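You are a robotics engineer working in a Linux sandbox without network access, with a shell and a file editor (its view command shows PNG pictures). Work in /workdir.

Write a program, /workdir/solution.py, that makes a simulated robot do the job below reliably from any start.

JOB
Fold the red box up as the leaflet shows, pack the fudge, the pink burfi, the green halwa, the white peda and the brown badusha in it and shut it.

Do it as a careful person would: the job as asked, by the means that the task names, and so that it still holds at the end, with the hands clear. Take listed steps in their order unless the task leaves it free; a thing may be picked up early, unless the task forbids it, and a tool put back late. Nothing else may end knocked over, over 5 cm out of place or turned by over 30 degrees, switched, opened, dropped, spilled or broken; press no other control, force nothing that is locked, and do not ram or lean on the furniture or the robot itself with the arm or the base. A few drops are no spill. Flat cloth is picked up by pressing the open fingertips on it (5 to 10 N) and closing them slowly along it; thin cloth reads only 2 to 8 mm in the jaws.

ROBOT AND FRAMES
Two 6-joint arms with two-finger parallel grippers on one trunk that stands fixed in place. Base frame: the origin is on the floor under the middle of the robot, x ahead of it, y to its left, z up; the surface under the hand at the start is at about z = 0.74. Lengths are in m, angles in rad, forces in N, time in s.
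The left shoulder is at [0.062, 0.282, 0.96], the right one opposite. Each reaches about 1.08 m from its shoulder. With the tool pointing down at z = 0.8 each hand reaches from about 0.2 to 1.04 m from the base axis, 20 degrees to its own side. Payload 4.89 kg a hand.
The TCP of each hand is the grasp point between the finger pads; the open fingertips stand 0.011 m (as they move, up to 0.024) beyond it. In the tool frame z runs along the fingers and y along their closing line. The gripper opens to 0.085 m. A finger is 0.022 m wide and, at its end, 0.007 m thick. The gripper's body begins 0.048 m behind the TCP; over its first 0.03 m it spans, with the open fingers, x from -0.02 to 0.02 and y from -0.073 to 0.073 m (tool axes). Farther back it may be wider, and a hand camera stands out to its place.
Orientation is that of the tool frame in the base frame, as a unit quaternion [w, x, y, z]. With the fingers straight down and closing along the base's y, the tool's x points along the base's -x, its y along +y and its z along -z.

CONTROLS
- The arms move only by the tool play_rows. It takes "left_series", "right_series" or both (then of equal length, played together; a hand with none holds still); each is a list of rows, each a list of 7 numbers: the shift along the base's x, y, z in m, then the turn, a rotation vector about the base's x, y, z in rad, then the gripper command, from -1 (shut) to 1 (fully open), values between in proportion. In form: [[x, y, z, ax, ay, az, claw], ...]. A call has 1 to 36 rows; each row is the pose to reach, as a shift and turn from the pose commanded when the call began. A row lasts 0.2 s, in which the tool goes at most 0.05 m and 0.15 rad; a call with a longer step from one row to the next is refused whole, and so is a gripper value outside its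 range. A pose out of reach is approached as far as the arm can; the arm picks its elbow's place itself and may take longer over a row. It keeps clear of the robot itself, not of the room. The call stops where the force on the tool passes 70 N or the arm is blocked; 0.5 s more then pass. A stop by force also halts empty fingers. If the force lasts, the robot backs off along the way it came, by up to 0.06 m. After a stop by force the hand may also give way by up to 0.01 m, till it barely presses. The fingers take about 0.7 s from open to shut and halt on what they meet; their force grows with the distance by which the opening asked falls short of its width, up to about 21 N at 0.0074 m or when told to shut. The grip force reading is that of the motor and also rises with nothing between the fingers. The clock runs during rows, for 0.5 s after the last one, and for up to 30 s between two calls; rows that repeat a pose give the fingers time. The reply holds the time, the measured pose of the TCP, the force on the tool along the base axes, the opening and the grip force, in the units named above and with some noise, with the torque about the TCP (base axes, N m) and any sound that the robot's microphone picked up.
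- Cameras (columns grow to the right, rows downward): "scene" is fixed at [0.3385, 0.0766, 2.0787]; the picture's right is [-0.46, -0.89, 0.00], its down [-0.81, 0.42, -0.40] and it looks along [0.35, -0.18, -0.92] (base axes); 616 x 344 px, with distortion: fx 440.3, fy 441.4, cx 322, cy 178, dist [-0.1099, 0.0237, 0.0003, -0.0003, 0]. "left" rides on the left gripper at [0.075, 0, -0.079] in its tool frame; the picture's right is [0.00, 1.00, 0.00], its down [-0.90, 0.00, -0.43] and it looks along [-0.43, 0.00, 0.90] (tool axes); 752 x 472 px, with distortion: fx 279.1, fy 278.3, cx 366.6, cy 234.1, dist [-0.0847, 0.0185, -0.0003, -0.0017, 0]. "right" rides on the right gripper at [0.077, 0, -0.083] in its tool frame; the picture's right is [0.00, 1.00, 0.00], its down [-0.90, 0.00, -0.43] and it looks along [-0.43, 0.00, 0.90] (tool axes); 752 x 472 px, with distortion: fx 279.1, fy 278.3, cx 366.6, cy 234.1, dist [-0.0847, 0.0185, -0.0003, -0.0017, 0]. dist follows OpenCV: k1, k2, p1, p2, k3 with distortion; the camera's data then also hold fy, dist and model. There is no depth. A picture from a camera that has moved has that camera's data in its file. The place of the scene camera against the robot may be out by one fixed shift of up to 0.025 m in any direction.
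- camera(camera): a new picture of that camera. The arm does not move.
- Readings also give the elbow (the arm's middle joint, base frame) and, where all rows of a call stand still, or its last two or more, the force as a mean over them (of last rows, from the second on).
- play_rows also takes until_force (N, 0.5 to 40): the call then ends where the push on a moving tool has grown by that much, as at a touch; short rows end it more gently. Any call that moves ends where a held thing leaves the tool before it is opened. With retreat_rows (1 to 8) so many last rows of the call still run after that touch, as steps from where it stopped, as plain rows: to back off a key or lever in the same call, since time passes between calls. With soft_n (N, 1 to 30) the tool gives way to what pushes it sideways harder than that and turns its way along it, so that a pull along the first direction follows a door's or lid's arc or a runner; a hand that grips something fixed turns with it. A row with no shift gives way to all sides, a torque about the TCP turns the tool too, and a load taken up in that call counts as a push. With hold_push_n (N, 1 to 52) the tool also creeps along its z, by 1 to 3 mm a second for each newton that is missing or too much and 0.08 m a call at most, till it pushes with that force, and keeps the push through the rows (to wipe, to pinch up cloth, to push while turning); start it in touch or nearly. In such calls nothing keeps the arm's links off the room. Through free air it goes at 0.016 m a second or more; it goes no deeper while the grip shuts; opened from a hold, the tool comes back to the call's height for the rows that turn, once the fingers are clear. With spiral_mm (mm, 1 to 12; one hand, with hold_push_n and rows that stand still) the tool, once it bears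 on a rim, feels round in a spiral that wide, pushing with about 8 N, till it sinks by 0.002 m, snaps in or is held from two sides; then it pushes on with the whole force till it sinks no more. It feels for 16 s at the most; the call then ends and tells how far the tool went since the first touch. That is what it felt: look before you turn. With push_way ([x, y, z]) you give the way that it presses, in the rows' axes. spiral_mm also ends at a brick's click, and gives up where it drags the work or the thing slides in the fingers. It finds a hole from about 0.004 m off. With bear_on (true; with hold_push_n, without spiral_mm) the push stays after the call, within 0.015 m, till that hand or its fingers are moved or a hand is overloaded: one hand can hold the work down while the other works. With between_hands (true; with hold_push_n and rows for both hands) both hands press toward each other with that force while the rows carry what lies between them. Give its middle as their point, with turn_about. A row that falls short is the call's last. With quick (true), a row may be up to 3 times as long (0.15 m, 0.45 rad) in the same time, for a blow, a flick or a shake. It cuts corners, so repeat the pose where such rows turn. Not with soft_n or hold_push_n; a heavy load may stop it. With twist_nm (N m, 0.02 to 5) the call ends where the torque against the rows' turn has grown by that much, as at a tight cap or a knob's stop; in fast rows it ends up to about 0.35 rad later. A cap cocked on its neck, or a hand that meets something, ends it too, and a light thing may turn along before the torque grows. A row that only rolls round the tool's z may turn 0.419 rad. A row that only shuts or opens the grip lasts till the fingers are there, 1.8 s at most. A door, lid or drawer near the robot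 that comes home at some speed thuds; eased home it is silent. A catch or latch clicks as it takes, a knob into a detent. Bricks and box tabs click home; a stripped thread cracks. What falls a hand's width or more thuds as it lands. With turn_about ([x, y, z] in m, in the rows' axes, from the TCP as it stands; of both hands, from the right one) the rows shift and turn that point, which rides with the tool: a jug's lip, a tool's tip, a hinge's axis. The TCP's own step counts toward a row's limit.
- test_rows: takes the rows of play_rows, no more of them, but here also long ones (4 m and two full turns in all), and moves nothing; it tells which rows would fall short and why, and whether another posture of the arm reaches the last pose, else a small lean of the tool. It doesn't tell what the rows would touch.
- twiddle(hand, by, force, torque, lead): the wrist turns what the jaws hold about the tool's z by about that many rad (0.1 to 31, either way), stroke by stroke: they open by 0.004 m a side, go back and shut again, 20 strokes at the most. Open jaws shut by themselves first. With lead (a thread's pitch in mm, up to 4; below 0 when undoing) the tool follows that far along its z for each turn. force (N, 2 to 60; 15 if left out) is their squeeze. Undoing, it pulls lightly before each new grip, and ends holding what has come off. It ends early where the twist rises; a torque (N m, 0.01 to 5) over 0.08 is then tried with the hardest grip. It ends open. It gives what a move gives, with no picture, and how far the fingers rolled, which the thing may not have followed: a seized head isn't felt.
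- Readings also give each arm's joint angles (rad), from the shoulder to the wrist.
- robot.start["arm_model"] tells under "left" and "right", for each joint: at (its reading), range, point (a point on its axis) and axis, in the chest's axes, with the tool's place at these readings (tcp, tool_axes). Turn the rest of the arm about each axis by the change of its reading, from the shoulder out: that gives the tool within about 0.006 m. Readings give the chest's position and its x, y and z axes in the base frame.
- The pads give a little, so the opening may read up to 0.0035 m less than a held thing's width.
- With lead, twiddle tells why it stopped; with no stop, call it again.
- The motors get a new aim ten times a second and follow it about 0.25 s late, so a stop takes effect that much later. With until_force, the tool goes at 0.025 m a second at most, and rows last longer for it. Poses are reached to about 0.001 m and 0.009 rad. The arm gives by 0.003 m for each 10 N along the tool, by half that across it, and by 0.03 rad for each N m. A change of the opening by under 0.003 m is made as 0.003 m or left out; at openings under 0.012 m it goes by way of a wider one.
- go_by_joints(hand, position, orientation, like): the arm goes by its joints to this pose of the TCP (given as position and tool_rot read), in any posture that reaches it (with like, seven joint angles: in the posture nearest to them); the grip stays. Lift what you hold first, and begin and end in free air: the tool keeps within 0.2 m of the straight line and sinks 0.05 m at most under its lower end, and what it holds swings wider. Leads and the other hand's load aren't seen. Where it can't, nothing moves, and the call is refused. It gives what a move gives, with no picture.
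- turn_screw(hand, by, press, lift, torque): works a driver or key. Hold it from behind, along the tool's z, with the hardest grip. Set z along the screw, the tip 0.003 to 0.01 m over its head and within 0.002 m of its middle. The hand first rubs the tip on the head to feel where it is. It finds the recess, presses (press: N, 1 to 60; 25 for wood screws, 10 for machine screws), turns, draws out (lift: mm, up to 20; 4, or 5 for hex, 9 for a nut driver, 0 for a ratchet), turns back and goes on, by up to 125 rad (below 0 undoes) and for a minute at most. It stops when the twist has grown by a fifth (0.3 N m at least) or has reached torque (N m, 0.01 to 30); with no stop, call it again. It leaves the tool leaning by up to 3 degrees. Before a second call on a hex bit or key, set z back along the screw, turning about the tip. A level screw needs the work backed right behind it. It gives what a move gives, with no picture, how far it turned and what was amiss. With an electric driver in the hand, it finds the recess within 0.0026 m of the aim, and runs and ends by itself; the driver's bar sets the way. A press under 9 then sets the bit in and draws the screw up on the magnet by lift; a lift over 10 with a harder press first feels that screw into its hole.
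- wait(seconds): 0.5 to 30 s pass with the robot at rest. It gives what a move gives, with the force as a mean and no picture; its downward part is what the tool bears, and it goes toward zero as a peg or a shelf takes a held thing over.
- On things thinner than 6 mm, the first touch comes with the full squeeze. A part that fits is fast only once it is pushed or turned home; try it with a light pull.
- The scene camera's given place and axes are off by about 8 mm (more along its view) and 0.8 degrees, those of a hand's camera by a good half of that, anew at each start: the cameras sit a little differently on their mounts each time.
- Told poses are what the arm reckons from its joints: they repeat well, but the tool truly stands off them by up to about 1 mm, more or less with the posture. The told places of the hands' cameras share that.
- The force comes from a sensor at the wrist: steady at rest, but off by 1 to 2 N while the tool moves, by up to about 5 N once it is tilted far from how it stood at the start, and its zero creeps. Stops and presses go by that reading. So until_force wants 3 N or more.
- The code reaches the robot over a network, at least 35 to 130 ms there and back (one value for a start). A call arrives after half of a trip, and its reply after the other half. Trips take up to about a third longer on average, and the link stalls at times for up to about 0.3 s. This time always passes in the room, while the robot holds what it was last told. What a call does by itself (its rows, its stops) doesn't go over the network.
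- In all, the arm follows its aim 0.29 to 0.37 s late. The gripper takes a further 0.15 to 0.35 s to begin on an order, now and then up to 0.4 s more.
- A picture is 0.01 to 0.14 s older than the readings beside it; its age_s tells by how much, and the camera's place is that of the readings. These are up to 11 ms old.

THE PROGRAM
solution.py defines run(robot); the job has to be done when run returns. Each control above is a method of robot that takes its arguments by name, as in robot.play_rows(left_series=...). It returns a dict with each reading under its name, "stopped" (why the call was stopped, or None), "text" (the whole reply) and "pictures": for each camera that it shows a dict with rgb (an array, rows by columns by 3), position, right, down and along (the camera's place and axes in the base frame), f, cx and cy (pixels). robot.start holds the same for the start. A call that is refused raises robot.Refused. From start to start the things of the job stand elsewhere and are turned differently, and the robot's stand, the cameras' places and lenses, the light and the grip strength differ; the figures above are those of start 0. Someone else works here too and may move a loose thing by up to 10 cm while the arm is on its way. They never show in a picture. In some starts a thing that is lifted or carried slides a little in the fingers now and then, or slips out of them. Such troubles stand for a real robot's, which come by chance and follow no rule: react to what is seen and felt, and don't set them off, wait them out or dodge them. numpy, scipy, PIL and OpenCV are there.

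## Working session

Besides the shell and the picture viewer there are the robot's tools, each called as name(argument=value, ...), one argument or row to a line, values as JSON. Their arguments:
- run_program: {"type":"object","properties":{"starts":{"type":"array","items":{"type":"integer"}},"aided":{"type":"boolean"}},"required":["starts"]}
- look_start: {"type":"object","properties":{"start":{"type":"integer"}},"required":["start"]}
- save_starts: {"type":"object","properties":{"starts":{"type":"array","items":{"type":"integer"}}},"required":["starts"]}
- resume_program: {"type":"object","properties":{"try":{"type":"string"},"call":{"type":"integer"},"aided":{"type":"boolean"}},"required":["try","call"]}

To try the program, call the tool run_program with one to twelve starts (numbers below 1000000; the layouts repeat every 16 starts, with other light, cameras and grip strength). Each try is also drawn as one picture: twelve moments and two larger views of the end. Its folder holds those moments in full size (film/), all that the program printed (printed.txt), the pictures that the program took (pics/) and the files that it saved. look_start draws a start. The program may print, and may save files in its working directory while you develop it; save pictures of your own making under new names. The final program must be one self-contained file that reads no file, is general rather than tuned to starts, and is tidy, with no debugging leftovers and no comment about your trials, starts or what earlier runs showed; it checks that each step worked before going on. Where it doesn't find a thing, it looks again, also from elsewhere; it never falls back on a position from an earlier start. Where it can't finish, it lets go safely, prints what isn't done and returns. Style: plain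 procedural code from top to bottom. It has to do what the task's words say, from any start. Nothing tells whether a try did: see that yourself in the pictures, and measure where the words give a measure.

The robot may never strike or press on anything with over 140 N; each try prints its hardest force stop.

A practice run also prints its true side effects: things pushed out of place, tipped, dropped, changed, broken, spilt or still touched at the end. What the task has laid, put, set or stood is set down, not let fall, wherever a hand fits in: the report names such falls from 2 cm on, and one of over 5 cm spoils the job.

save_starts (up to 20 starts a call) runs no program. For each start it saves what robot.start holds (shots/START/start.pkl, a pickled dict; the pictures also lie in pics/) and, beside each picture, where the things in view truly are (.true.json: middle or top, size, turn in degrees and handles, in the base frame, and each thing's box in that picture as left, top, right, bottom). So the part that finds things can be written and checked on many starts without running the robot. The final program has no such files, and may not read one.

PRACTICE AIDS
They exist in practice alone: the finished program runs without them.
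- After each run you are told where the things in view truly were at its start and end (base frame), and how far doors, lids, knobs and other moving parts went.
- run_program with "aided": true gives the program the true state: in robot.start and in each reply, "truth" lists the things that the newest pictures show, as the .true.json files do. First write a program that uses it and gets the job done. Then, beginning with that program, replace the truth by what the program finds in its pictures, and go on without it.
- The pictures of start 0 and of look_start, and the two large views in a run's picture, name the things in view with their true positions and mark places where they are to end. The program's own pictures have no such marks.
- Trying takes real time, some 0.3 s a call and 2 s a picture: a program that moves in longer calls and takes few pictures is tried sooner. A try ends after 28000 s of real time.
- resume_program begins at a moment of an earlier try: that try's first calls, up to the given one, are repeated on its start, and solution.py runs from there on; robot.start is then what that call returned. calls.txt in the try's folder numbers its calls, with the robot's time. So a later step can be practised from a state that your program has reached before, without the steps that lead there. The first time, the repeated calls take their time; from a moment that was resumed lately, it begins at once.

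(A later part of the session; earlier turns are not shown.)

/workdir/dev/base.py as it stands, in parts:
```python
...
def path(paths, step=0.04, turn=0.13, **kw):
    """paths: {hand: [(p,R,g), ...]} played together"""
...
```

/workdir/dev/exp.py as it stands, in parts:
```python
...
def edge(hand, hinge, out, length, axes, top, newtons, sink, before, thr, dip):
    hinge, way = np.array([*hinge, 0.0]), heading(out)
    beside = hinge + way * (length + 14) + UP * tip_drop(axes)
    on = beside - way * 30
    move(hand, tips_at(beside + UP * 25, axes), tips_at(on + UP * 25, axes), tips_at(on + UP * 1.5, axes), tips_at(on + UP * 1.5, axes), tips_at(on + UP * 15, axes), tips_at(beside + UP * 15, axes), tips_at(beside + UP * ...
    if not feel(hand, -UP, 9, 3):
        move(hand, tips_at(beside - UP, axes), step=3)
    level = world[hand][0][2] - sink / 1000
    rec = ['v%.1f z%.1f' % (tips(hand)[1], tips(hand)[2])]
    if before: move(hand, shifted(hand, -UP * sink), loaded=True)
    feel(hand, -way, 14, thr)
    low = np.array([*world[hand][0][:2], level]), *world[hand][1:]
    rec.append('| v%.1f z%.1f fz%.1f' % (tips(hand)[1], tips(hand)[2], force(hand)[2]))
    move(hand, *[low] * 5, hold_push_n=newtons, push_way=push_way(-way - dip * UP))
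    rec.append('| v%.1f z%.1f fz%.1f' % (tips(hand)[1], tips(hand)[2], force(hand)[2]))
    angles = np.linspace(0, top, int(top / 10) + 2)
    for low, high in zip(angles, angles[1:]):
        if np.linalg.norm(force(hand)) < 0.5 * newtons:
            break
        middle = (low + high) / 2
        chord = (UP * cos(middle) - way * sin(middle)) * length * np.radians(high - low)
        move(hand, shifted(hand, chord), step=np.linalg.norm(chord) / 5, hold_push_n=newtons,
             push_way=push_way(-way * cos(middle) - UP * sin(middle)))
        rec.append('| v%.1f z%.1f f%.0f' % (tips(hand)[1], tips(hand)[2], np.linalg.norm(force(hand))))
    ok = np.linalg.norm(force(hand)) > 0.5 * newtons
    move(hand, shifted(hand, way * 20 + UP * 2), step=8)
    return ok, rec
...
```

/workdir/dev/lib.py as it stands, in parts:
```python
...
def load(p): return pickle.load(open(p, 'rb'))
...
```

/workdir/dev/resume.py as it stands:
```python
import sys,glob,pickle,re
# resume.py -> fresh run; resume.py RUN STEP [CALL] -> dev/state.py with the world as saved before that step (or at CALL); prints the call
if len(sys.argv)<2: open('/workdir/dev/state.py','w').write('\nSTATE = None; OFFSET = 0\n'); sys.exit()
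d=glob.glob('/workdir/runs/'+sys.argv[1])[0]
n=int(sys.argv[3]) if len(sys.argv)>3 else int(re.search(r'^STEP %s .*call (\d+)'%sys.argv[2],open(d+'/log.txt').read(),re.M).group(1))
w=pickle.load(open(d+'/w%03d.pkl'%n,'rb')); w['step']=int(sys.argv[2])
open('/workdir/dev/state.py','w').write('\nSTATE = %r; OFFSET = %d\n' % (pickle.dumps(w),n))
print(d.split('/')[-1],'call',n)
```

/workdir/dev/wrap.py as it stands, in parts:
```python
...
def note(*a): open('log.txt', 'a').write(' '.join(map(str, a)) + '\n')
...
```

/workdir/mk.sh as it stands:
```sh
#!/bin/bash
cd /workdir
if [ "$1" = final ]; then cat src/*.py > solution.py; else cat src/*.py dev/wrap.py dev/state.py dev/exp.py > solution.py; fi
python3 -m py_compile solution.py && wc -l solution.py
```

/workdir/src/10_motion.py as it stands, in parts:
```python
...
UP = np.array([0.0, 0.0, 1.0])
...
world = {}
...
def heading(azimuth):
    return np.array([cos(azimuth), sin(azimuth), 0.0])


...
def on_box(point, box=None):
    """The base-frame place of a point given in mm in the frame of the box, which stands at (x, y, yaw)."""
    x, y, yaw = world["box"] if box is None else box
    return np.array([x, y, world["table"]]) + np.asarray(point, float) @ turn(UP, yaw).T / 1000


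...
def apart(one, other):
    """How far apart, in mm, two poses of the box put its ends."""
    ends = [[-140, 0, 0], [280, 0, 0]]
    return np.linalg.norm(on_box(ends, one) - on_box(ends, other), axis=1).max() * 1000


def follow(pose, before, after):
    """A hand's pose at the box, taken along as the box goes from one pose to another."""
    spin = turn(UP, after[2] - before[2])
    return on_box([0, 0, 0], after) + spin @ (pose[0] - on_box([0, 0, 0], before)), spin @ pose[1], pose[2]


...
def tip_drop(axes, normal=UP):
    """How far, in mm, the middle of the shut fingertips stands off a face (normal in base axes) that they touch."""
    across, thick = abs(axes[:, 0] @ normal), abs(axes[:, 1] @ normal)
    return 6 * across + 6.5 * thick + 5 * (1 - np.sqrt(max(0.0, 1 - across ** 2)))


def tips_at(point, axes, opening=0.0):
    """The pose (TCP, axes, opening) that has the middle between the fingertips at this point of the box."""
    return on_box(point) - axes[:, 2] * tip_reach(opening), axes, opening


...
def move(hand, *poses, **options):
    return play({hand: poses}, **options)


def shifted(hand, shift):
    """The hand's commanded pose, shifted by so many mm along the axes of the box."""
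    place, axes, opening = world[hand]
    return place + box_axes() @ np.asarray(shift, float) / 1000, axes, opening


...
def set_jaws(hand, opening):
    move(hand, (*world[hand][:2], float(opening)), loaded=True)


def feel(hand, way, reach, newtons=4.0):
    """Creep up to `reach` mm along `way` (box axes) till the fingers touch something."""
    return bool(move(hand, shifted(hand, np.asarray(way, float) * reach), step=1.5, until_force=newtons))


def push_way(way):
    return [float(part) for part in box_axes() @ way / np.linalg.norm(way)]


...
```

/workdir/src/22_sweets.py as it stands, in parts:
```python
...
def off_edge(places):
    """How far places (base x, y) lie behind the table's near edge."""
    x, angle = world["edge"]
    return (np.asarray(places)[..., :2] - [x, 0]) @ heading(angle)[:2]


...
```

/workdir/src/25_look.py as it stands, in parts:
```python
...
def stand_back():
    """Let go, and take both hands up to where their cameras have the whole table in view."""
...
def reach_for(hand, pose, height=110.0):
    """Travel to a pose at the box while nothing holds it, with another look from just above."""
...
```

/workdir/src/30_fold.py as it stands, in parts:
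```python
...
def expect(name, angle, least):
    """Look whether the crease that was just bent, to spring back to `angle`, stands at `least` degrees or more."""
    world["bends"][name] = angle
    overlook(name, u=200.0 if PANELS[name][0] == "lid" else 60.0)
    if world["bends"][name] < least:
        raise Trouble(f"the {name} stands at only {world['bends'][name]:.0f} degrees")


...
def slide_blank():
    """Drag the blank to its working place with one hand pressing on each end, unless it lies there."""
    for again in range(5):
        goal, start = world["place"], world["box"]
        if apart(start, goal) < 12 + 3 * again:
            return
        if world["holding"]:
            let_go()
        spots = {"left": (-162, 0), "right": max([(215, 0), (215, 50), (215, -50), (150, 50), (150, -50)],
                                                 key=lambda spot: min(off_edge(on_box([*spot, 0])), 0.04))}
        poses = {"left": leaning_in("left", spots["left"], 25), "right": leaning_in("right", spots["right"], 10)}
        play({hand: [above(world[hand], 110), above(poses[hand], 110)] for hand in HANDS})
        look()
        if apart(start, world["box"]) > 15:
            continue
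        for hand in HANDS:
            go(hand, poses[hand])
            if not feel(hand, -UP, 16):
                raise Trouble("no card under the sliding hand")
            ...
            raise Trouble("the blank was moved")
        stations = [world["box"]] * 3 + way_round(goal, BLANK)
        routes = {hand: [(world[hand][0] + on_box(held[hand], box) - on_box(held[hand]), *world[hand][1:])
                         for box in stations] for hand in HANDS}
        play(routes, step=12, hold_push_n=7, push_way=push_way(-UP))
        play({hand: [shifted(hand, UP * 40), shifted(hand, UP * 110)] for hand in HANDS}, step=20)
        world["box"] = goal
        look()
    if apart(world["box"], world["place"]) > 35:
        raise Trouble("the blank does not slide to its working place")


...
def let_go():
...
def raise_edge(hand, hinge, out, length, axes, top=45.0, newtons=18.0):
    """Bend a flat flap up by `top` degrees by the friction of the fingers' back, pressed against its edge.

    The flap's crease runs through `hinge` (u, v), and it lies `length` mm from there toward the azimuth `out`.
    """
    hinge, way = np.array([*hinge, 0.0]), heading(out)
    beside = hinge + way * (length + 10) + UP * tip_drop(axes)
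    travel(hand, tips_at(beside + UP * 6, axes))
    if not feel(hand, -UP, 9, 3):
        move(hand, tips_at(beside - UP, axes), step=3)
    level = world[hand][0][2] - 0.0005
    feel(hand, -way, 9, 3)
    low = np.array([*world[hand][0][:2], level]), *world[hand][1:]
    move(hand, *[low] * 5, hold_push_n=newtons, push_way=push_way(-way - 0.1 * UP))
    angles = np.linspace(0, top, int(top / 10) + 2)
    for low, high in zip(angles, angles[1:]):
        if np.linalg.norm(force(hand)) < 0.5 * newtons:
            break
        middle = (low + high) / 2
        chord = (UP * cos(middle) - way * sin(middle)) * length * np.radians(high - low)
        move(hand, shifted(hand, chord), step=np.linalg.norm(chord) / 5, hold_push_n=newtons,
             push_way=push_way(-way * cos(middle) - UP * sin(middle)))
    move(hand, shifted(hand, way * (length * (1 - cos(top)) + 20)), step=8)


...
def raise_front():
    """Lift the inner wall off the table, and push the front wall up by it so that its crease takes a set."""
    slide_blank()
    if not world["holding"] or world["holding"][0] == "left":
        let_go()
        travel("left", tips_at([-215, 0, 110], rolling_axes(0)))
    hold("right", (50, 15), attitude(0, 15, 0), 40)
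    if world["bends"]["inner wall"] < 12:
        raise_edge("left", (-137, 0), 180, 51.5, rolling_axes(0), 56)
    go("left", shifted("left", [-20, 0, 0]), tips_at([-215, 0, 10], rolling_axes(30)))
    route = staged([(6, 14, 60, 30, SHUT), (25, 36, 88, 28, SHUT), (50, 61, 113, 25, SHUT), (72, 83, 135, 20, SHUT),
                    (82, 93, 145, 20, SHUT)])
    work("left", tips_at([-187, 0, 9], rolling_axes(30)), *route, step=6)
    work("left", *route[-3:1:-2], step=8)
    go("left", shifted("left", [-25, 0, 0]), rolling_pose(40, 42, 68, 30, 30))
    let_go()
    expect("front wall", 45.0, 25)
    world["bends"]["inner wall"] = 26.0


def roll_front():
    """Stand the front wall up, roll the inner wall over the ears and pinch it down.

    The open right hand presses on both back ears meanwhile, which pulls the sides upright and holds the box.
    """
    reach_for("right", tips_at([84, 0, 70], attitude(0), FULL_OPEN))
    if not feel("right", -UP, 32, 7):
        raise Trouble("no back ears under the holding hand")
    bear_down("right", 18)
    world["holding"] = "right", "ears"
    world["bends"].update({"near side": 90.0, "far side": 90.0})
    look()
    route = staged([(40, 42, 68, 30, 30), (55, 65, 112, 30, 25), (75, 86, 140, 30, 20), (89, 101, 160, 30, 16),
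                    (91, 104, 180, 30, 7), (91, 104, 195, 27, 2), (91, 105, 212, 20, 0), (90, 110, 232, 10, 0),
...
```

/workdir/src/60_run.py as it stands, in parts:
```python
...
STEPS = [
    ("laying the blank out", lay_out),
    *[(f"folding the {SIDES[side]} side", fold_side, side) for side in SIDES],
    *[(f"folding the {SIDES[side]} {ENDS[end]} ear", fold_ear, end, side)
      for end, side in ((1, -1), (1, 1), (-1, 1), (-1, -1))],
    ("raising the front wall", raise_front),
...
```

```bash
cd /workdir && python3 - <<'E'
p='src/30_fold.py'; s=open(p).read()
def rep(old,new):
    global s
    assert s.count(old)==1, old
    s=s.replace(old,new)
rep('''    The flap's crease runs through `hinge` (u, v), and it lies `length` mm from there toward the azimuth `out`.
    """
    hinge, way = np.array([*hinge, 0.0]), heading(out)
    beside = hinge + way * (length + 10) + UP * tip_drop(axes)
''','''    The flap's crease runs through `hinge` (u, v), and it lies `length` mm from there toward the azimuth `out`.
    A pull toward the robot lifts the fingertips, so at a far edge they are kept pressed on the table.
    """
    hinge, way, far = np.array([*hinge, 0.0]), heading(out), out == 90
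    gap, sink, touch, dip = (14, 1.2, 7, 0.3) if far else (10, 0.5, 3, 0.1)
    beside = hinge + way * (length + gap) + UP * tip_drop(axes)
''')
rep('''    level = world[hand][0][2] - 0.0005
    feel(hand, -way, 9, 3)
''','''    level = world[hand][0][2] - sink / 1000
    if far:
        move(hand, shifted(hand, -UP * sink), loaded=True)
    feel(hand, -way, gap - 1, touch)
''')
rep("push_way(-way - 0.1 * UP)","push_way(-way - dip * UP)")
rep('''        spots = {"left": (-162, 0), "right": max([(215, 0), (215, 50), (215, -50), (150, 50), (150, -50)],
                                                 key=lambda spot: min(off_edge(on_box([*spot, 0])), 0.04))}
''','''        spots = {"left": (-162, 0) if world["bends"]["inner wall"] < 12 else (-15, 0),
                 "right": max([(215, 0), (215, 50), (215, -50), (150, 50), (150, -50)],
                              key=lambda spot: min(off_edge(on_box([*spot, 0])), 0.04))}
''')
open(p,'w').write(s)
E
grep -n "slide_blank" src/*.py; for r in 054_start19 055_start28 056_start44 056_start33 056_start47; do grep -A14 "^STEP 8" runs/$r/log.txt | grep -E "LOOK|STEP" | head -3; grep -B3 "^STEP 8" runs/$r/log.txt | grep LOOK; done; python3 - <<'E'
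import pickle,glob,re,sys
sys.path.insert(0,'/workdir')
import numpy as np
exec(open('/workdir/src/10_motion.py').read())
for d in sorted(glob.glob('/workdir/runs/05[456]_*')):
    L=open(d+'/log.txt').read(); o=[]
    for st in range(1,24):
        m=re.search(r'^STEP %d .*call (\d+)'%st,L,re.M)
        if not m: break
        w=pickle.load(open(d+'/w%03d.pkl'%int(m[1]),'rb')); world.update(w); o.append('%d:%.0f'%(st,apart(w['box'],w['place'])))
    print(d[-11:],*o)
E
```

```text
src/30_fold.py:39:def slide_blank():
src/30_fold.py:81:    slide_blank()
src/30_fold.py:162:    slide_blank()
src/30_fold.py:173:    slide_blank()
src/30_fold.py:217:    slide_blank()
STEP 8 roll_front call 205 cpu 23
  LOOK n452 s0.024 err(1.0 -1.3 y0.6) FW 54/41 
  LOOK n364 s0.025 err(0.6 -0.1 y0.1) FW 54/40 
  LOOK n532 s0.012 err(0.1 0.7 y0.4) FW 54/41 IW 0/27 
STEP 8 roll_front call 230 cpu 25
  LOOK n458 s0.014 err(-0.0 -1.2 y0.5) FW 54/40 
  LOOK n427 s0.025 err(-0.2 -0.9 y0.3) FW 54/40 
  LOOK n539 s0.012 err(-0.5 0.3 y0.4) FW 54/40 IW 0/26 
STEP 8 roll_front call 281 cpu 30
  LOOK n488 s0.007 
  LOOK n391 s0.019 
  LOOK n498 s0.013 FW 57/None 
STEP 8 roll_front call 226 cpu 25
  LOOK n410 s0.021 
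  LOOK n349 s0.023 
  LOOK n411 s0.020 FW 56/None 
STEP 8 roll_front call 206 cpu 24
  LOOK n439 s0.009 
  LOOK n367 s0.011 
  LOOK n518 s0.009 FW 55/None 
054_start19 1:8 2:21 3:5 4:4 5:4 6:5 7:5 8:10 9:10 10:11 11:2 12:6 13:3 14:2 15:6 16:6 17:9 18:8 19:8 20:7 21:7 22:9 23:8
054_start21 1:5 2:11 3:4 4:5 5:5 6:2 7:2 8:4 9:5 10:5 11:2 12:7 13:1 14:4 15:4 16:4 17:6 18:6 19:8 20:7 21:6 22:7 23:7
054_start22 1:10 2:13 3:4 4:4 5:4 6:4 7:5 8:6 9:6 10:6 11:1 12:7 13:4 14:4 15:5 16:5 17:6 18:6 19:8 20:8 21:7 22:8 23:7
054_start23 1:5 2:24 3:3 4:3 5:2 6:4 7:5 8:7 9:8 10:6 11:1 12:6 13:3 14:5 15:6 16:6 17:7 18:8 19:8 20:8 21:8 22:9 23:8
054_start24 1:6 2:8 3:4 4:4 5:4 6:5 7:6 8:6 9:6 10:6 11:1 12:8 13:4 14:5 15:6 16:6 17:6 18:7 19:9 20:8 21:8 22:9 23:9
054_start25 1:3 2:17 3:2 4:1 5:1 6:2 7:3 8:5 9:7 10:6 11:1 12:9 13:2 14:5 15:3 16:3 17:5 18:6 19:6 20:6 21:6 22:7 23:6
055_start26 1:8 2:28 3:2 4:1 5:1 6:2 7:4 8:6 9:6 10:7 11:1 12:8 13:3 14:3 15:7 16:7 17:8 18:8 19:11 20:9 21:8 22:10 23:11
055_start27 1:14 2:23 3:5 4:4 5:4 6:4 7:5 8:6 9:6 10:7 11:1 12:8 13:4 14:4 15:5 16:5 17:7 18:6 19:8 20:7 21:7 22:8 23:8
055_start28 1:5 2:24 3:4 4:4 5:4 6:5 7:6 8:10 9:10 10:10 11:1 12:10 13:6 14:7 15:8 16:8 17:8 18:9 19:12 20:12 21:11 22:10 23:11
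055_start29 1:8 2:7 3:6 4:5 5:5 6:6 7:6 8:8 9:8 10:8 11:2 12:6 13:3 14:4 15:5 16:5 17:5 18:5 19:6 20:6 21:5 22:6 23:6
055_start30 1:11 2:25 3:1 4:1 5:1 6:2 7:3 8:6 9:7 10:6 11:1 12:8 13:4 14:4 15:4 16:4 17:5 18:5 19:7 20:7 21:5 22:7 23:7
055_start31 1:21 2:22 3:4 4:4 5:4 6:4 7:5 8:8 9:8 10:7 11:1 12:6 13:3 14:3 15:5 16:5 17:6 18:6 19:7 20:8 21:7
056_start32 1:11 2:5 3:9 4:9 5:8 6:10 7:11 8:12 9:12 10:13 11:1 12:7 13:3 14:4 15:6 16:6 17:7 18:7
056_start33 1:15 2:22 3:3 4:3 5:3 6:4 7:4 8:8 9:8 10:8 11:1 12:5 13:2 14:2 15:5 16:5 17:6 18:6 19:6 20:7 21:6 22:7 23:7
056_start34 1:9 2:15 3:3 4:2 5:2 6:4 7:6 8:8 9:9 10:9 11:1 12:6 13:2 14:3 15:6 16:6 17:6 18:6 19:8 20:7 21:7 22:8 23:8
056_start36 1:5 2:14 3:6 4:6 5:6 6:7 7:7 8:8 9:8 10:8 11:2 12:8 13:2 14:2 15:6 16:6 17:7 18:6 19:9 20:8 21:7 22:8 23:8
056_start44 1:5 2:23 3:8 4:8 5:8 6:9 7:10 8:14 9:13 10:14 11:2 12:6 13:2 14:3 15:6 16:6 17:6 18:6 19:9 20:8 21:8 22:8 23:9
056_start47 1:4 2:18 3:2 4:2 5:2 6:3 7:6 8:9 9:9 10:9 11:2 12:7 13:4 14:5 15:9 16:9 17:9 18:10 19:11 20:9 21:10 22:10 23:11
```

```bash
cd /workdir && python3 - <<'E'
p='src/30_fold.py'; s=open(p).read()
def rep(old,new):
    global s
    assert s.count(old)==1, old
    s=s.replace(old,new)
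rep('''def slide_blank():
    """Drag the blank to its working place with one hand pressing on each end, unless it lies there."""''','''def slide_blank(slack=12.0):
    """Drag the blank to its working place with one hand pressing on each end, unless it lies within `slack` mm."""''')
rep("< 12 + 3 * again","< slack + 3 * again")
rep('world["place"]) > 35:','world["place"]) > slack + 23:')
rep('''    expect("front wall", 45.0, 25)
    world["bends"]["inner wall"] = 26.0
''','''    world["bends"]["inner wall"] = 26.0
    expect("front wall", 41.0, 22)
''')
rep('''    reach_for("right", tips_at([84, 0, 70]''','''    slide_blank(30)
    reach_for("right", tips_at([84, 0, 70]''')
open(p,'w').write(s)
import pickle
for r in ('054_start19','054_start21','054_start22','054_start25'): print(r,pickle.load(open('runs/%s/w005.pkl'%r,'rb'))['box'])
E
cat > dev/exp.py <<'E'

LAST = 99
def patch(): pass
PLANS = {
 'X': {1: ('shove', 0.06, -0.06, 12), 4: ('shove', -0.02, -0.08, -10), 8: ('shove', 0.07, -0.05, 10), 11: ('shove', 0.05, -0.08, -15), 16: ('shove', 0.0, -0.09, 12), 19: ('shove', 0.03, -0.08, 10), 23: ('shove', 0.06, -0.07, -12)},
 'Y': {1: ('late', 0.04, 0.03), 7: ('late', -0.03, 0.04), 8: ('late', 0.03, 0.04), 11: ('late', 0.03, -0.05), 14: ('late', 0.02, -0.04), 17: ('late', 0.0, 0.04), 23: ('late', 0.02, 0.05)},
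 'Z': {18: ('drop', 'table'), 19: ('way', 0.05, 0.04), 20: ('lates', 0.03, -0.03), 21: ('drop', 'table'), 22: ('drop', 'box')},
 'W': {18: ('lates', -0.05, 0.04), 19: ('drop', 'box'), 20: ('drop', 'table'), 21: ('way', -0.06, 0.05), 22: ('drop', 'table'), 23: ('late', 0.03, -0.03), 14: ('late', 0.05, 0.0), 8: ('late', 0.025, 0.0)},
}
ARMED = {}
_p2, _travel, _lot, _hover, _move = persist, travel, look_over_table, hover_over, move
def persist(step, *a):
    i = [t[1:] for t in STEPS].index((step, *a))
    if 'plan' not in world: world['plan'] = min(KEYS, key=lambda k: np.hypot(*(np.array(KEYS[k]) - world['box'][:2])))
    d = PLANS[world['plan']].get(i); ARMED.clear()
    if d and d[0] == 'shove':
        note('note SHOVE', i); box, place = world['box'], world['place']
        let_go(); stand_back(); world['place'] = (box[0] + d[1], box[1] + d[2], box[2] + d[3])
        try: (drag_box if 'inner wall' in world['locked'] else slide_blank)()
        except Trouble as e: note('note shove trouble', e)
        let_go(); stand_back(); world['box'], world['place'] = box, place; note('note SHOVED')
    elif d: ARMED[d[0]] = d[1:]
    _p2(step, *a)
def travel(hand, pose, height=110.0):
    if 'late' in ARMED and sys._getframe(1).f_code.co_name == 'reach_for':
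        d = ARMED.pop('late'); old = world['box']; world['box'] = (old[0] + d[0], old[1] + d[1], old[2]); pose = follow(pose, old, world['box']); note('note LATE', world['step'])
    _travel(hand, pose, height)
def nudge(name, d): x, y, a = world['sweets'][name]; world['sweets'][name] = (x + d[0], y + d[1], a); note('note NUDGE', name)
def look_over_table(name):
    _lot(name)
    if 'way' in ARMED: nudge(name, ARMED.pop('way'))
def hover_over(name):
    r = _hover(name)
    if 'lates' in ARMED: nudge(name, ARMED.pop('lates'))
    return r
def move(hand, *poses, **o):
    if 'drop' in ARMED and sys._getframe(1).f_code.co_name == 'pack_sweet' and len(poses) == 4:
        k = 2 if ARMED.pop('drop')[0] == 'table' else 4; note('note DROP', world['step'])
        _move(hand, *poses[:k], **o); w = world[hand][2]; set_jaws(hand, w + 6); set_jaws(hand, w)
        return 'left the tool'
    return _move(hand, *poses, **o)
E
```

```text
054_start19 (np.float64(0.7937347435769603), np.float64(-0.12158455303597633), np.float64(-70.26505565463363))
054_start21 (np.float64(0.7058329015855862), np.float64(-0.14640340012073508), np.float64(-103.82175083324212))
054_start22 (np.float64(0.8412437841282325), np.float64(-0.16882070232825114), np.float64(-123.89790852929883))
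054_start25 (np.float64(0.6717704531478063), np.float64(-0.30226157770560946), np.float64(-122.67282129851233))
```

```bash
cd /workdir && echo "KEYS = {'X': (0.794, -0.122), 'Y': (0.706, -0.146), 'Z': (0.841, -0.169), 'W': (0.672, -0.302)}" >> dev/exp.py && cp dev/exp.py v/exp_disturb.py && python3 dev/resume.py && ./mk.sh
```

```text
1616 solution.py
```

run_program(
  starts=[19,21,22,25],
  aided=true,
)

```text
start 19: the program ran to its end; ended at 661 s after 474 calls; force stops 1, the hardest at 81 N; side effects: wr sweet box right front ear is still touched; picture: runs/060_start19/film.png
truly, at the start (base frame, m): red box middle [0.792, -0.128, 0.741], turned -160.0 degrees; fudge middle [0.74, 0.254, 0.755], turned -111.0 degrees; red box inside top [0.793, -0.13, 0.743], turned -160.0 degrees; pink burfi middle [0.794, 0.237, 0.754], turned -118.0 degrees; green halwa middle [0.843, 0.208, 0.754], turned -112.0 degrees; white peda middle [0.896, 0.191, 0.753], turned -114.0 degrees; brown badusha middle [0.945, 0.163, 0.754], turned -114.0 degrees; red box right side middle [0.696, -0.163, 0.741], turned to -0.0 degrees (shut 90.0, open 0.0); red box right front ear middle [0.659, -0.062, 0.741], turned to -0.0 degrees (shut 90.0, open 0.0); red box right back ear middle [0.733, -0.263, 0.741], turned to 0.0 degrees (shut 90.0, open 0.0); red box front wall middle [0.755, -0.027, 0.741], turned to -0.0 degrees (shut 90.0, open 0.0); red box wall top middle [0.745, 0.0, 0.741], turned to -0.0 degrees (shut 90.0, open 0.0); red box back wall middle [0.829, -0.229, 0.741], turned to -0.0 degrees (shut 90.0, open 0.0); red box inner wall middle [0.735, 0.027, 0.741], turned to 0.0 degrees (shut 90.0, open 0.0); red box right lid wing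 middle [0.779, -0.359, 0.741], turned to 0.0 degrees (shut 90.0, open 0.0); steel sweet tray middle [0.845, 0.211, 0.745], turned -114.0 degrees
truly, at the end (base frame, m): red box middle [0.786, 0.11, 1.052], turned -163.0 degrees; fudge middle [0.74, 0.254, 0.755], turned -111.0 degrees; red box inside top [0.788, 0.109, 1.053], turned -163.0 degrees; pink burfi middle [0.794, 0.237, 0.754], turned -118.0 degrees; green halwa middle [0.843, 0.208, 0.754], turned -112.0 degrees; white peda middle [0.896, 0.191, 0.753], turned -114.0 degrees; brown badusha middle [0.945, 0.163, 0.754], turned -114.0 degrees; red box right front ear middle [0.759, 0.17, 1.139], turned to 99.6 degrees (shut 90.0, open 0.0); red box front wall middle [0.782, 0.211, 1.074], turned to 37.7 degrees (shut 90.0, open 0.0); red box wall top middle [0.792, 0.234, 1.088], turned to -0.4 degrees (shut 90.0, open 0.0); red box inner wall middle [0.807, 0.25, 1.106], turned to 22.2 degrees (shut 90.0, open 0.0); red box left front ear middle [0.832, 0.204, 1.041], turned to 78.9 degrees (shut 90.0, open 0.0); red box right side middle [0.742, 0.093, 1.135], turned to 50.0 degrees (shut 90.0, open 0.0); red box left side middle [0.857, 0.127, 1.006], turned to 74.9 degrees (shut 90.0, open 0.0); red box right back ear middle [0.783, 0.017, 1.12], turned to 79.7 degrees (shut 90.0, open 0.0); red box right lid wing middle [0.759, -0.116, 1.094], turned to 0.1 degrees (shut 90.0, open 0.0)
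truly, parts that move: red box right side turns from 90 (shut) to 0 (open) degrees: -0 at the start, -0 to 147.4 on the way, 50 at the end; red box right front ear turns from 90 (shut) to 0 (open) degrees: -0 at the start, -27.6 to 154.3 on the way, 99.6 at the end; red box right back ear turns from 90 (shut) to 0 (open) degrees: 0 at the start, -27.5 to 157.5 on the way, 79.7 at the end; red box front wall turns from 90 (shut) to 0 (open) degrees: -0 at the start, -0.3 to 90.5 on the way, 37.7 at the end; red box wall top turns from 90 (shut) to 0 (open) degrees: -0 at the start, -4.4 to 14.1 on the way, -0.4 at the end; red box back wall turns from 90 (shut) to 0 (open) degrees: -0 at the start, -0 to 0.1 on the way, -0 at the end; red box inner wall turns from 90 (shut) to 0 (open) degrees: 0 at the start, 0 to 58.3 on the way, 22.2 at the end; red box right lid wing turns from 90 (shut) to 0 (open) degrees: 0 at the start, 0 to 0.1 on the way, 0.1 at the end
Stopped, since the box is not to be seen. Not done: locking the inner wall, drawing the box to the tray, folding the lid's near wing, folding the lid's far wing, folding the lid's flap, setting the near back ear, setting the far back ear, raising the back wall, pressing the front wall home, packing the fudge, packing the pink burfi, packing the green halwa, packing the white peda, packing the brown badusha, shutting the lid.

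start 21: the program ran to its end; ended at 483 s after 303 calls; force stops 1, the hardest at 71 N; side effects: none; picture: runs/060_start21/film.png
truly, at the start (base frame, m): red box middle [0.708, -0.151, 0.741], turned 166.0 degrees; fudge middle [0.99, 0.059, 0.755], turned 69.0 degrees; red box inside top [0.708, -0.152, 0.743], turned 166.0 degrees; pink burfi middle [0.936, 0.077, 0.754], turned 62.0 degrees; green halwa middle [0.887, 0.105, 0.754], turned 68.0 degrees; white peda middle [0.834, 0.122, 0.753], turned 66.0 degrees; brown badusha middle [0.785, 0.15, 0.754], turned 66.0 degrees; red box right back ear middle [0.584, -0.23, 0.741], turned to 0.0 degrees (shut 90.0, open 0.0); red box right lid wing middle [0.568, -0.335, 0.741], turned to 0.0 degrees (shut 90.0, open 0.0); red box back wall middle [0.683, -0.255, 0.741], turned to -0.0 degrees (shut 90.0, open 0.0); red box right side middle [0.609, -0.126, 0.741], turned to -0.0 degrees (shut 90.0, open 0.0); red box lid middle [0.658, -0.354, 0.741], turned to 0.0 degrees (shut 90.0, open 0.0); red box right front ear middle [0.635, -0.022, 0.741], turned to -0.0 degrees (shut 90.0, open 0.0); red box lid flap middle [0.635, -0.448, 0.741], turned to 0.0 degrees (shut 90.0, open 0.0); red box inner wall middle [0.747, 0.009, 0.741], turned to 0.0 degrees (shut 90.0, open 0.0); red box left lid wing middle [0.747, -0.379, 0.741], turned to 0.0 degrees (shut 90.0, open 0.0)
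truly, at the end (base frame, m): red box middle [0.723, -0.25, 0.742], turned -178.0 degrees; fudge middle [0.99, 0.059, 0.755], turned 69.0 degrees; red box inside top [0.723, -0.252, 0.743], turned -178.0 degrees; pink burfi middle [0.936, 0.077, 0.754], turned 62.0 degrees; green halwa middle [0.887, 0.105, 0.754], turned 68.0 degrees; white peda middle [0.834, 0.122, 0.753], turned 66.0 degrees; brown badusha middle [0.785, 0.15, 0.754], turned 66.0 degrees; red box left back ear middle [0.782, -0.332, 0.773], turned to 79.5 degrees (shut 90.0, open 0.0); red box inner wall middle [0.719, -0.112, 0.802], turned to 10.3 degrees (shut 90.0, open 0.0); red box right back ear middle [0.67, -0.335, 0.773], turned to 79.8 degrees (shut 90.0, open 0.0); red box left side middle [0.806, -0.247, 0.766], turned to 75.1 degrees (shut 90.0, open 0.0); red box left front ear middle [0.776, -0.164, 0.774], turned to 78.2 degrees (shut 90.0, open 0.0); red box right side middle [0.64, -0.252, 0.766], turned to 75.4 degrees (shut 90.0, open 0.0); red box right front ear middle [0.666, -0.167, 0.773], turned to 78.5 degrees (shut 90.0, open 0.0); red box wall top middle [0.72, -0.129, 0.779], turned to 1.2 degrees (shut 90.0, open 0.0); red box front wall middle [0.72, -0.15, 0.759], turned to 43.5 degrees (shut 90.0, open 0.0)
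truly, parts that move: red box right back ear turns from 90 (shut) to 0 (open) degrees: 0 at the start, -23.8 to 157.4 on the way, 79.8 at the end; red box right lid wing turns from 90 (shut) to 0 (open) degrees: 0 at the start, 0 to 0 on the way, 0 at the end; red box back wall turns from 90 (shut) to 0 (open) degrees: -0 at the start, -0.1 to 0.2 on the way, -0 at the end; red box right side turns from 90 (shut) to 0 (open) degrees: -0 at the start, -0 to 146.3 on the way, 75.4 at the end; red box lid turns from 90 (shut) to 0 (open) degrees: 0 at the start, 0 to 0.1 on the way, 0 at the end; red box right front ear turns from 90 (shut) to 0 (open) degrees: -0 at the start, -23.8 to 154.4 on the way, 78.5 at the end; red box lid flap turns from 90 (shut) to 0 (open) degrees: 0 at the start, 0 to 0 on the way, 0 at the end; red box inner wall turns from 90 (shut) to 0 (open) degrees: 0 at the start, -3.8 to 57.3 on the way, 10.3 at the end
Stopped, since the blank was moved. Not done: rolling the inner wall over, locking the inner wall, drawing the box to the tray, folding the lid's near wing, folding the lid's far wing, folding the lid's flap, setting the near back ear, setting the far back ear, raising the back wall, pressing the front wall home, packing the fudge, packing the pink burfi, packing the green halwa, packing the white peda, packing the brown badusha, shutting the lid.

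start 22: the program ran to its end; ended at 1055 s after 701 calls; force stops 0; side effects: wr badusha was dropped, not set down; brown badusha was let fall 6 cm into its place; picture: runs/060_start22/film.png
truly, at the start (base frame, m): red box middle [0.841, -0.171, 0.741], turned 146.0 degrees; fudge middle [0.851, 0.185, 0.755], turned -42.0 degrees; red box inside top [0.84, -0.172, 0.743], turned 146.0 degrees; pink burfi middle [0.886, 0.229, 0.754], turned -49.0 degrees; green halwa middle [0.93, 0.264, 0.754], turned -43.0 degrees; white peda middle [0.965, 0.308, 0.753], turned -45.0 degrees; brown badusha middle [1.009, 0.343, 0.754], turned -45.0 degrees; red box right back ear middle [0.697, -0.203, 0.741], turned to 0.0 degrees (shut 90.0, open 0.0); red box right lid wing middle [0.647, -0.296, 0.741], turned to 0.0 degrees (shut 90.0, open 0.0); red box right side middle [0.756, -0.114, 0.741], turned to -0.0 degrees (shut 90.0, open 0.0); red box back wall middle [0.782, -0.26, 0.741], turned to -0.0 degrees (shut 90.0, open 0.0); red box lid middle [0.725, -0.345, 0.741], turned to 0.0 degrees (shut 90.0, open 0.0); red box right front ear middle [0.816, -0.025, 0.741], turned to -0.0 degrees (shut 90.0, open 0.0); red box lid flap middle [0.671, -0.426, 0.741], turned to 0.0 degrees (shut 90.0, open 0.0); red box front wall middle [0.901, -0.082, 0.741], turned to -0.0 degrees (shut 90.0, open 0.0); red box left back ear middle [0.867, -0.316, 0.741], turned to 0.0 degrees (shut 90.0, open 0.0)
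truly, at the end (base frame, m): red box inside top [0.708, -0.049, 0.743], turned 178.0 degrees; red box wall top middle [0.711, 0.031, 0.793], turned to 82.6 degrees (shut 90.0, open 0.0); red box back wall middle [0.705, -0.13, 0.767], turned to 87.6 degrees (shut 90.0, open 0.0); red box front wall middle [0.711, 0.034, 0.767], turned to 89.5 degrees (shut 90.0, open 0.0); red box inner wall middle [0.711, 0.027, 0.768], turned to 96.5 degrees (shut 90.0, open 0.0); red box lid flap middle [0.711, 0.023, 0.767], turned to 85.5 degrees (shut 90.0, open 0.0); red box lid middle [0.708, -0.055, 0.79], turned to 94.2 degrees (shut 90.0, open 0.0); steel sweet tray middle [0.928, 0.267, 0.745], turned -45.0 degrees; red box left lid wing middle [0.78, -0.055, 0.77], turned to 89.1 degrees (shut 90.0, open 0.0); red box left side middle [0.785, -0.051, 0.767], turned to 89.6 degrees (shut 90.0, open 0.0); red box right lid wing middle [0.636, -0.049, 0.77], turned to 89.1 degrees (shut 90.0, open 0.0); red box right side middle [0.631, -0.044, 0.767], turned to 89.6 degrees (shut 90.0, open 0.0)
truly, parts that move: red box right back ear turns from 90 (shut) to 0 (open) degrees: 0 at the start, -28.7 to 172 on the way, 89.5 at the end; red box right lid wing turns from 90 (shut) to 0 (open) degrees: 0 at the start, 0 to 172 on the way, 89.1 at the end; red box right side turns from 90 (shut) to 0 (open) degrees: -0 at the start, -0 to 148.1 on the way, 89.6 at the end; red box back wall turns from 90 (shut) to 0 (open) degrees: -0 at the start, -1.4 to 90.5 on the way, 87.6 at the end; red box lid turns from 90 (shut) to 0 (open) degrees: 0 at the start, -2.7 to 94.2 on the way, 94.2 at the end; red box right front ear turns from 90 (shut) to 0 (open) degrees: -0 at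 the start, -28.8 to 154.7 on the way, 89.6 at the end; red box lid flap turns from 90 (shut) to 0 (open) degrees: 0 at the start, 0 to 107.3 on the way, 85.5 at the end; red box front wall turns from 90 (shut) to 0 (open) degrees: -0 at the start, -0.1 to 90.7 on the way, 89.5 at the end
The box is folded, packed and shut.

start 25: the program ran to its end; ended at 1480 s after 1070 calls; force stops 2, the hardest at 75 N; side effects: wr burfi was dropped, not set down; pink burfi was let fall 6 cm into its place; picture: runs/060_start25/film.png
truly, at the start (base frame, m): red box middle [0.672, -0.302, 0.741], turned 148.0 degrees; fudge middle [0.781, 0.204, 0.755], turned -123.0 degrees; red box inside top [0.671, -0.303, 0.743], turned 148.0 degrees; pink burfi middle [0.83, 0.176, 0.754], turned -130.0 degrees; green halwa middle [0.872, 0.139, 0.754], turned -124.0 degrees; white peda middle [0.921, 0.111, 0.753], turned -126.0 degrees; brown badusha middle [0.963, 0.073, 0.754], turned -126.0 degrees; red box back wall middle [0.614, -0.392, 0.741], turned to -0.0 degrees (shut 90.0, open 0.0); red box left side middle [0.758, -0.356, 0.741], turned to -0.0 degrees (shut 90.0, open 0.0); red box left back ear middle [0.7, -0.446, 0.741], turned to 0.0 degrees (shut 90.0, open 0.0); red box right side middle [0.585, -0.247, 0.741], turned to -0.0 degrees (shut 90.0, open 0.0); red box right back ear middle [0.528, -0.337, 0.741], turned to 0.0 degrees (shut 90.0, open 0.0); red box front wall middle [0.729, -0.211, 0.741], turned to -0.0 degrees (shut 90.0, open 0.0); red box lid middle [0.559, -0.478, 0.741], turned to 0.0 degrees (shut 90.0, open 0.0); red box left front ear middle [0.815, -0.265, 0.741], turned to -0.0 degrees (shut 90.0, open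 0.0); red box wall top middle [0.745, -0.187, 0.741], turned to -0.0 degrees (shut 90.0, open 0.0)
truly, at the end (base frame, m): red box inside top [0.655, -0.044, 0.743], turned 175.0 degrees; red box wall top middle [0.662, 0.036, 0.792], turned to 93.3 degrees (shut 90.0, open 0.0); steel sweet tray middle [0.875, 0.141, 0.745], turned -126.0 degrees; red box back wall middle [0.648, -0.125, 0.767], turned to 87.6 degrees (shut 90.0, open 0.0); red box front wall middle [0.663, 0.039, 0.767], turned to 89.5 degrees (shut 90.0, open 0.0); red box inner wall middle [0.662, 0.032, 0.767], turned to 85.9 degrees (shut 90.0, open 0.0); red box lid flap middle [0.662, 0.027, 0.766], turned to 85.3 degrees (shut 90.0, open 0.0); red box lid middle [0.655, -0.05, 0.79], turned to 94.4 degrees (shut 90.0, open 0.0); red box left lid wing middle [0.727, -0.054, 0.77], turned to 89.3 degrees (shut 90.0, open 0.0); red box left side middle [0.732, -0.049, 0.767], turned to 89.8 degrees (shut 90.0, open 0.0); leaflet middle [1.068, -0.27, 0.873], turned -90.0 degrees; red box right lid wing middle [0.583, -0.041, 0.77], turned to 89.0 degrees (shut 90.0, open 0.0)
truly, parts that move: red box back wall turns from 90 (shut) to 0 (open) degrees: -0 at the start, -0.2 to 90.5 on the way, 87.6 at the end; red box left side turns from 90 (shut) to 0 (open) degrees: -0 at the start, -0 to 145.7 on the way, 89.8 at the end; red box left back ear turns from 90 (shut) to 0 (open) degrees: 0 at the start, -22.7 to 172 on the way, 90.9 at the end; red box right side turns from 90 (shut) to 0 (open) degrees: -0 at the start, -0 to 148.3 on the way, 89.8 at the end; red box right back ear turns from 90 (shut) to 0 (open) degrees: 0 at the start, -29.3 to 172 on the way, 89.5 at the end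; red box front wall turns from 90 (shut) to 0 (open) degrees: -0 at the start, -0.2 to 90.7 on the way, 89.5 at the end; red box lid turns from 90 (shut) to 0 (open) degrees: 0 at the start, -5.1 to 94.4 on the way, 94.4 at the end; red box left front ear turns from 90 (shut) to 0 (open) degrees: -0 at the start, -22.7 to 153.6 on the way, 89.6 at the end
The box is folded, packed and shut.
```

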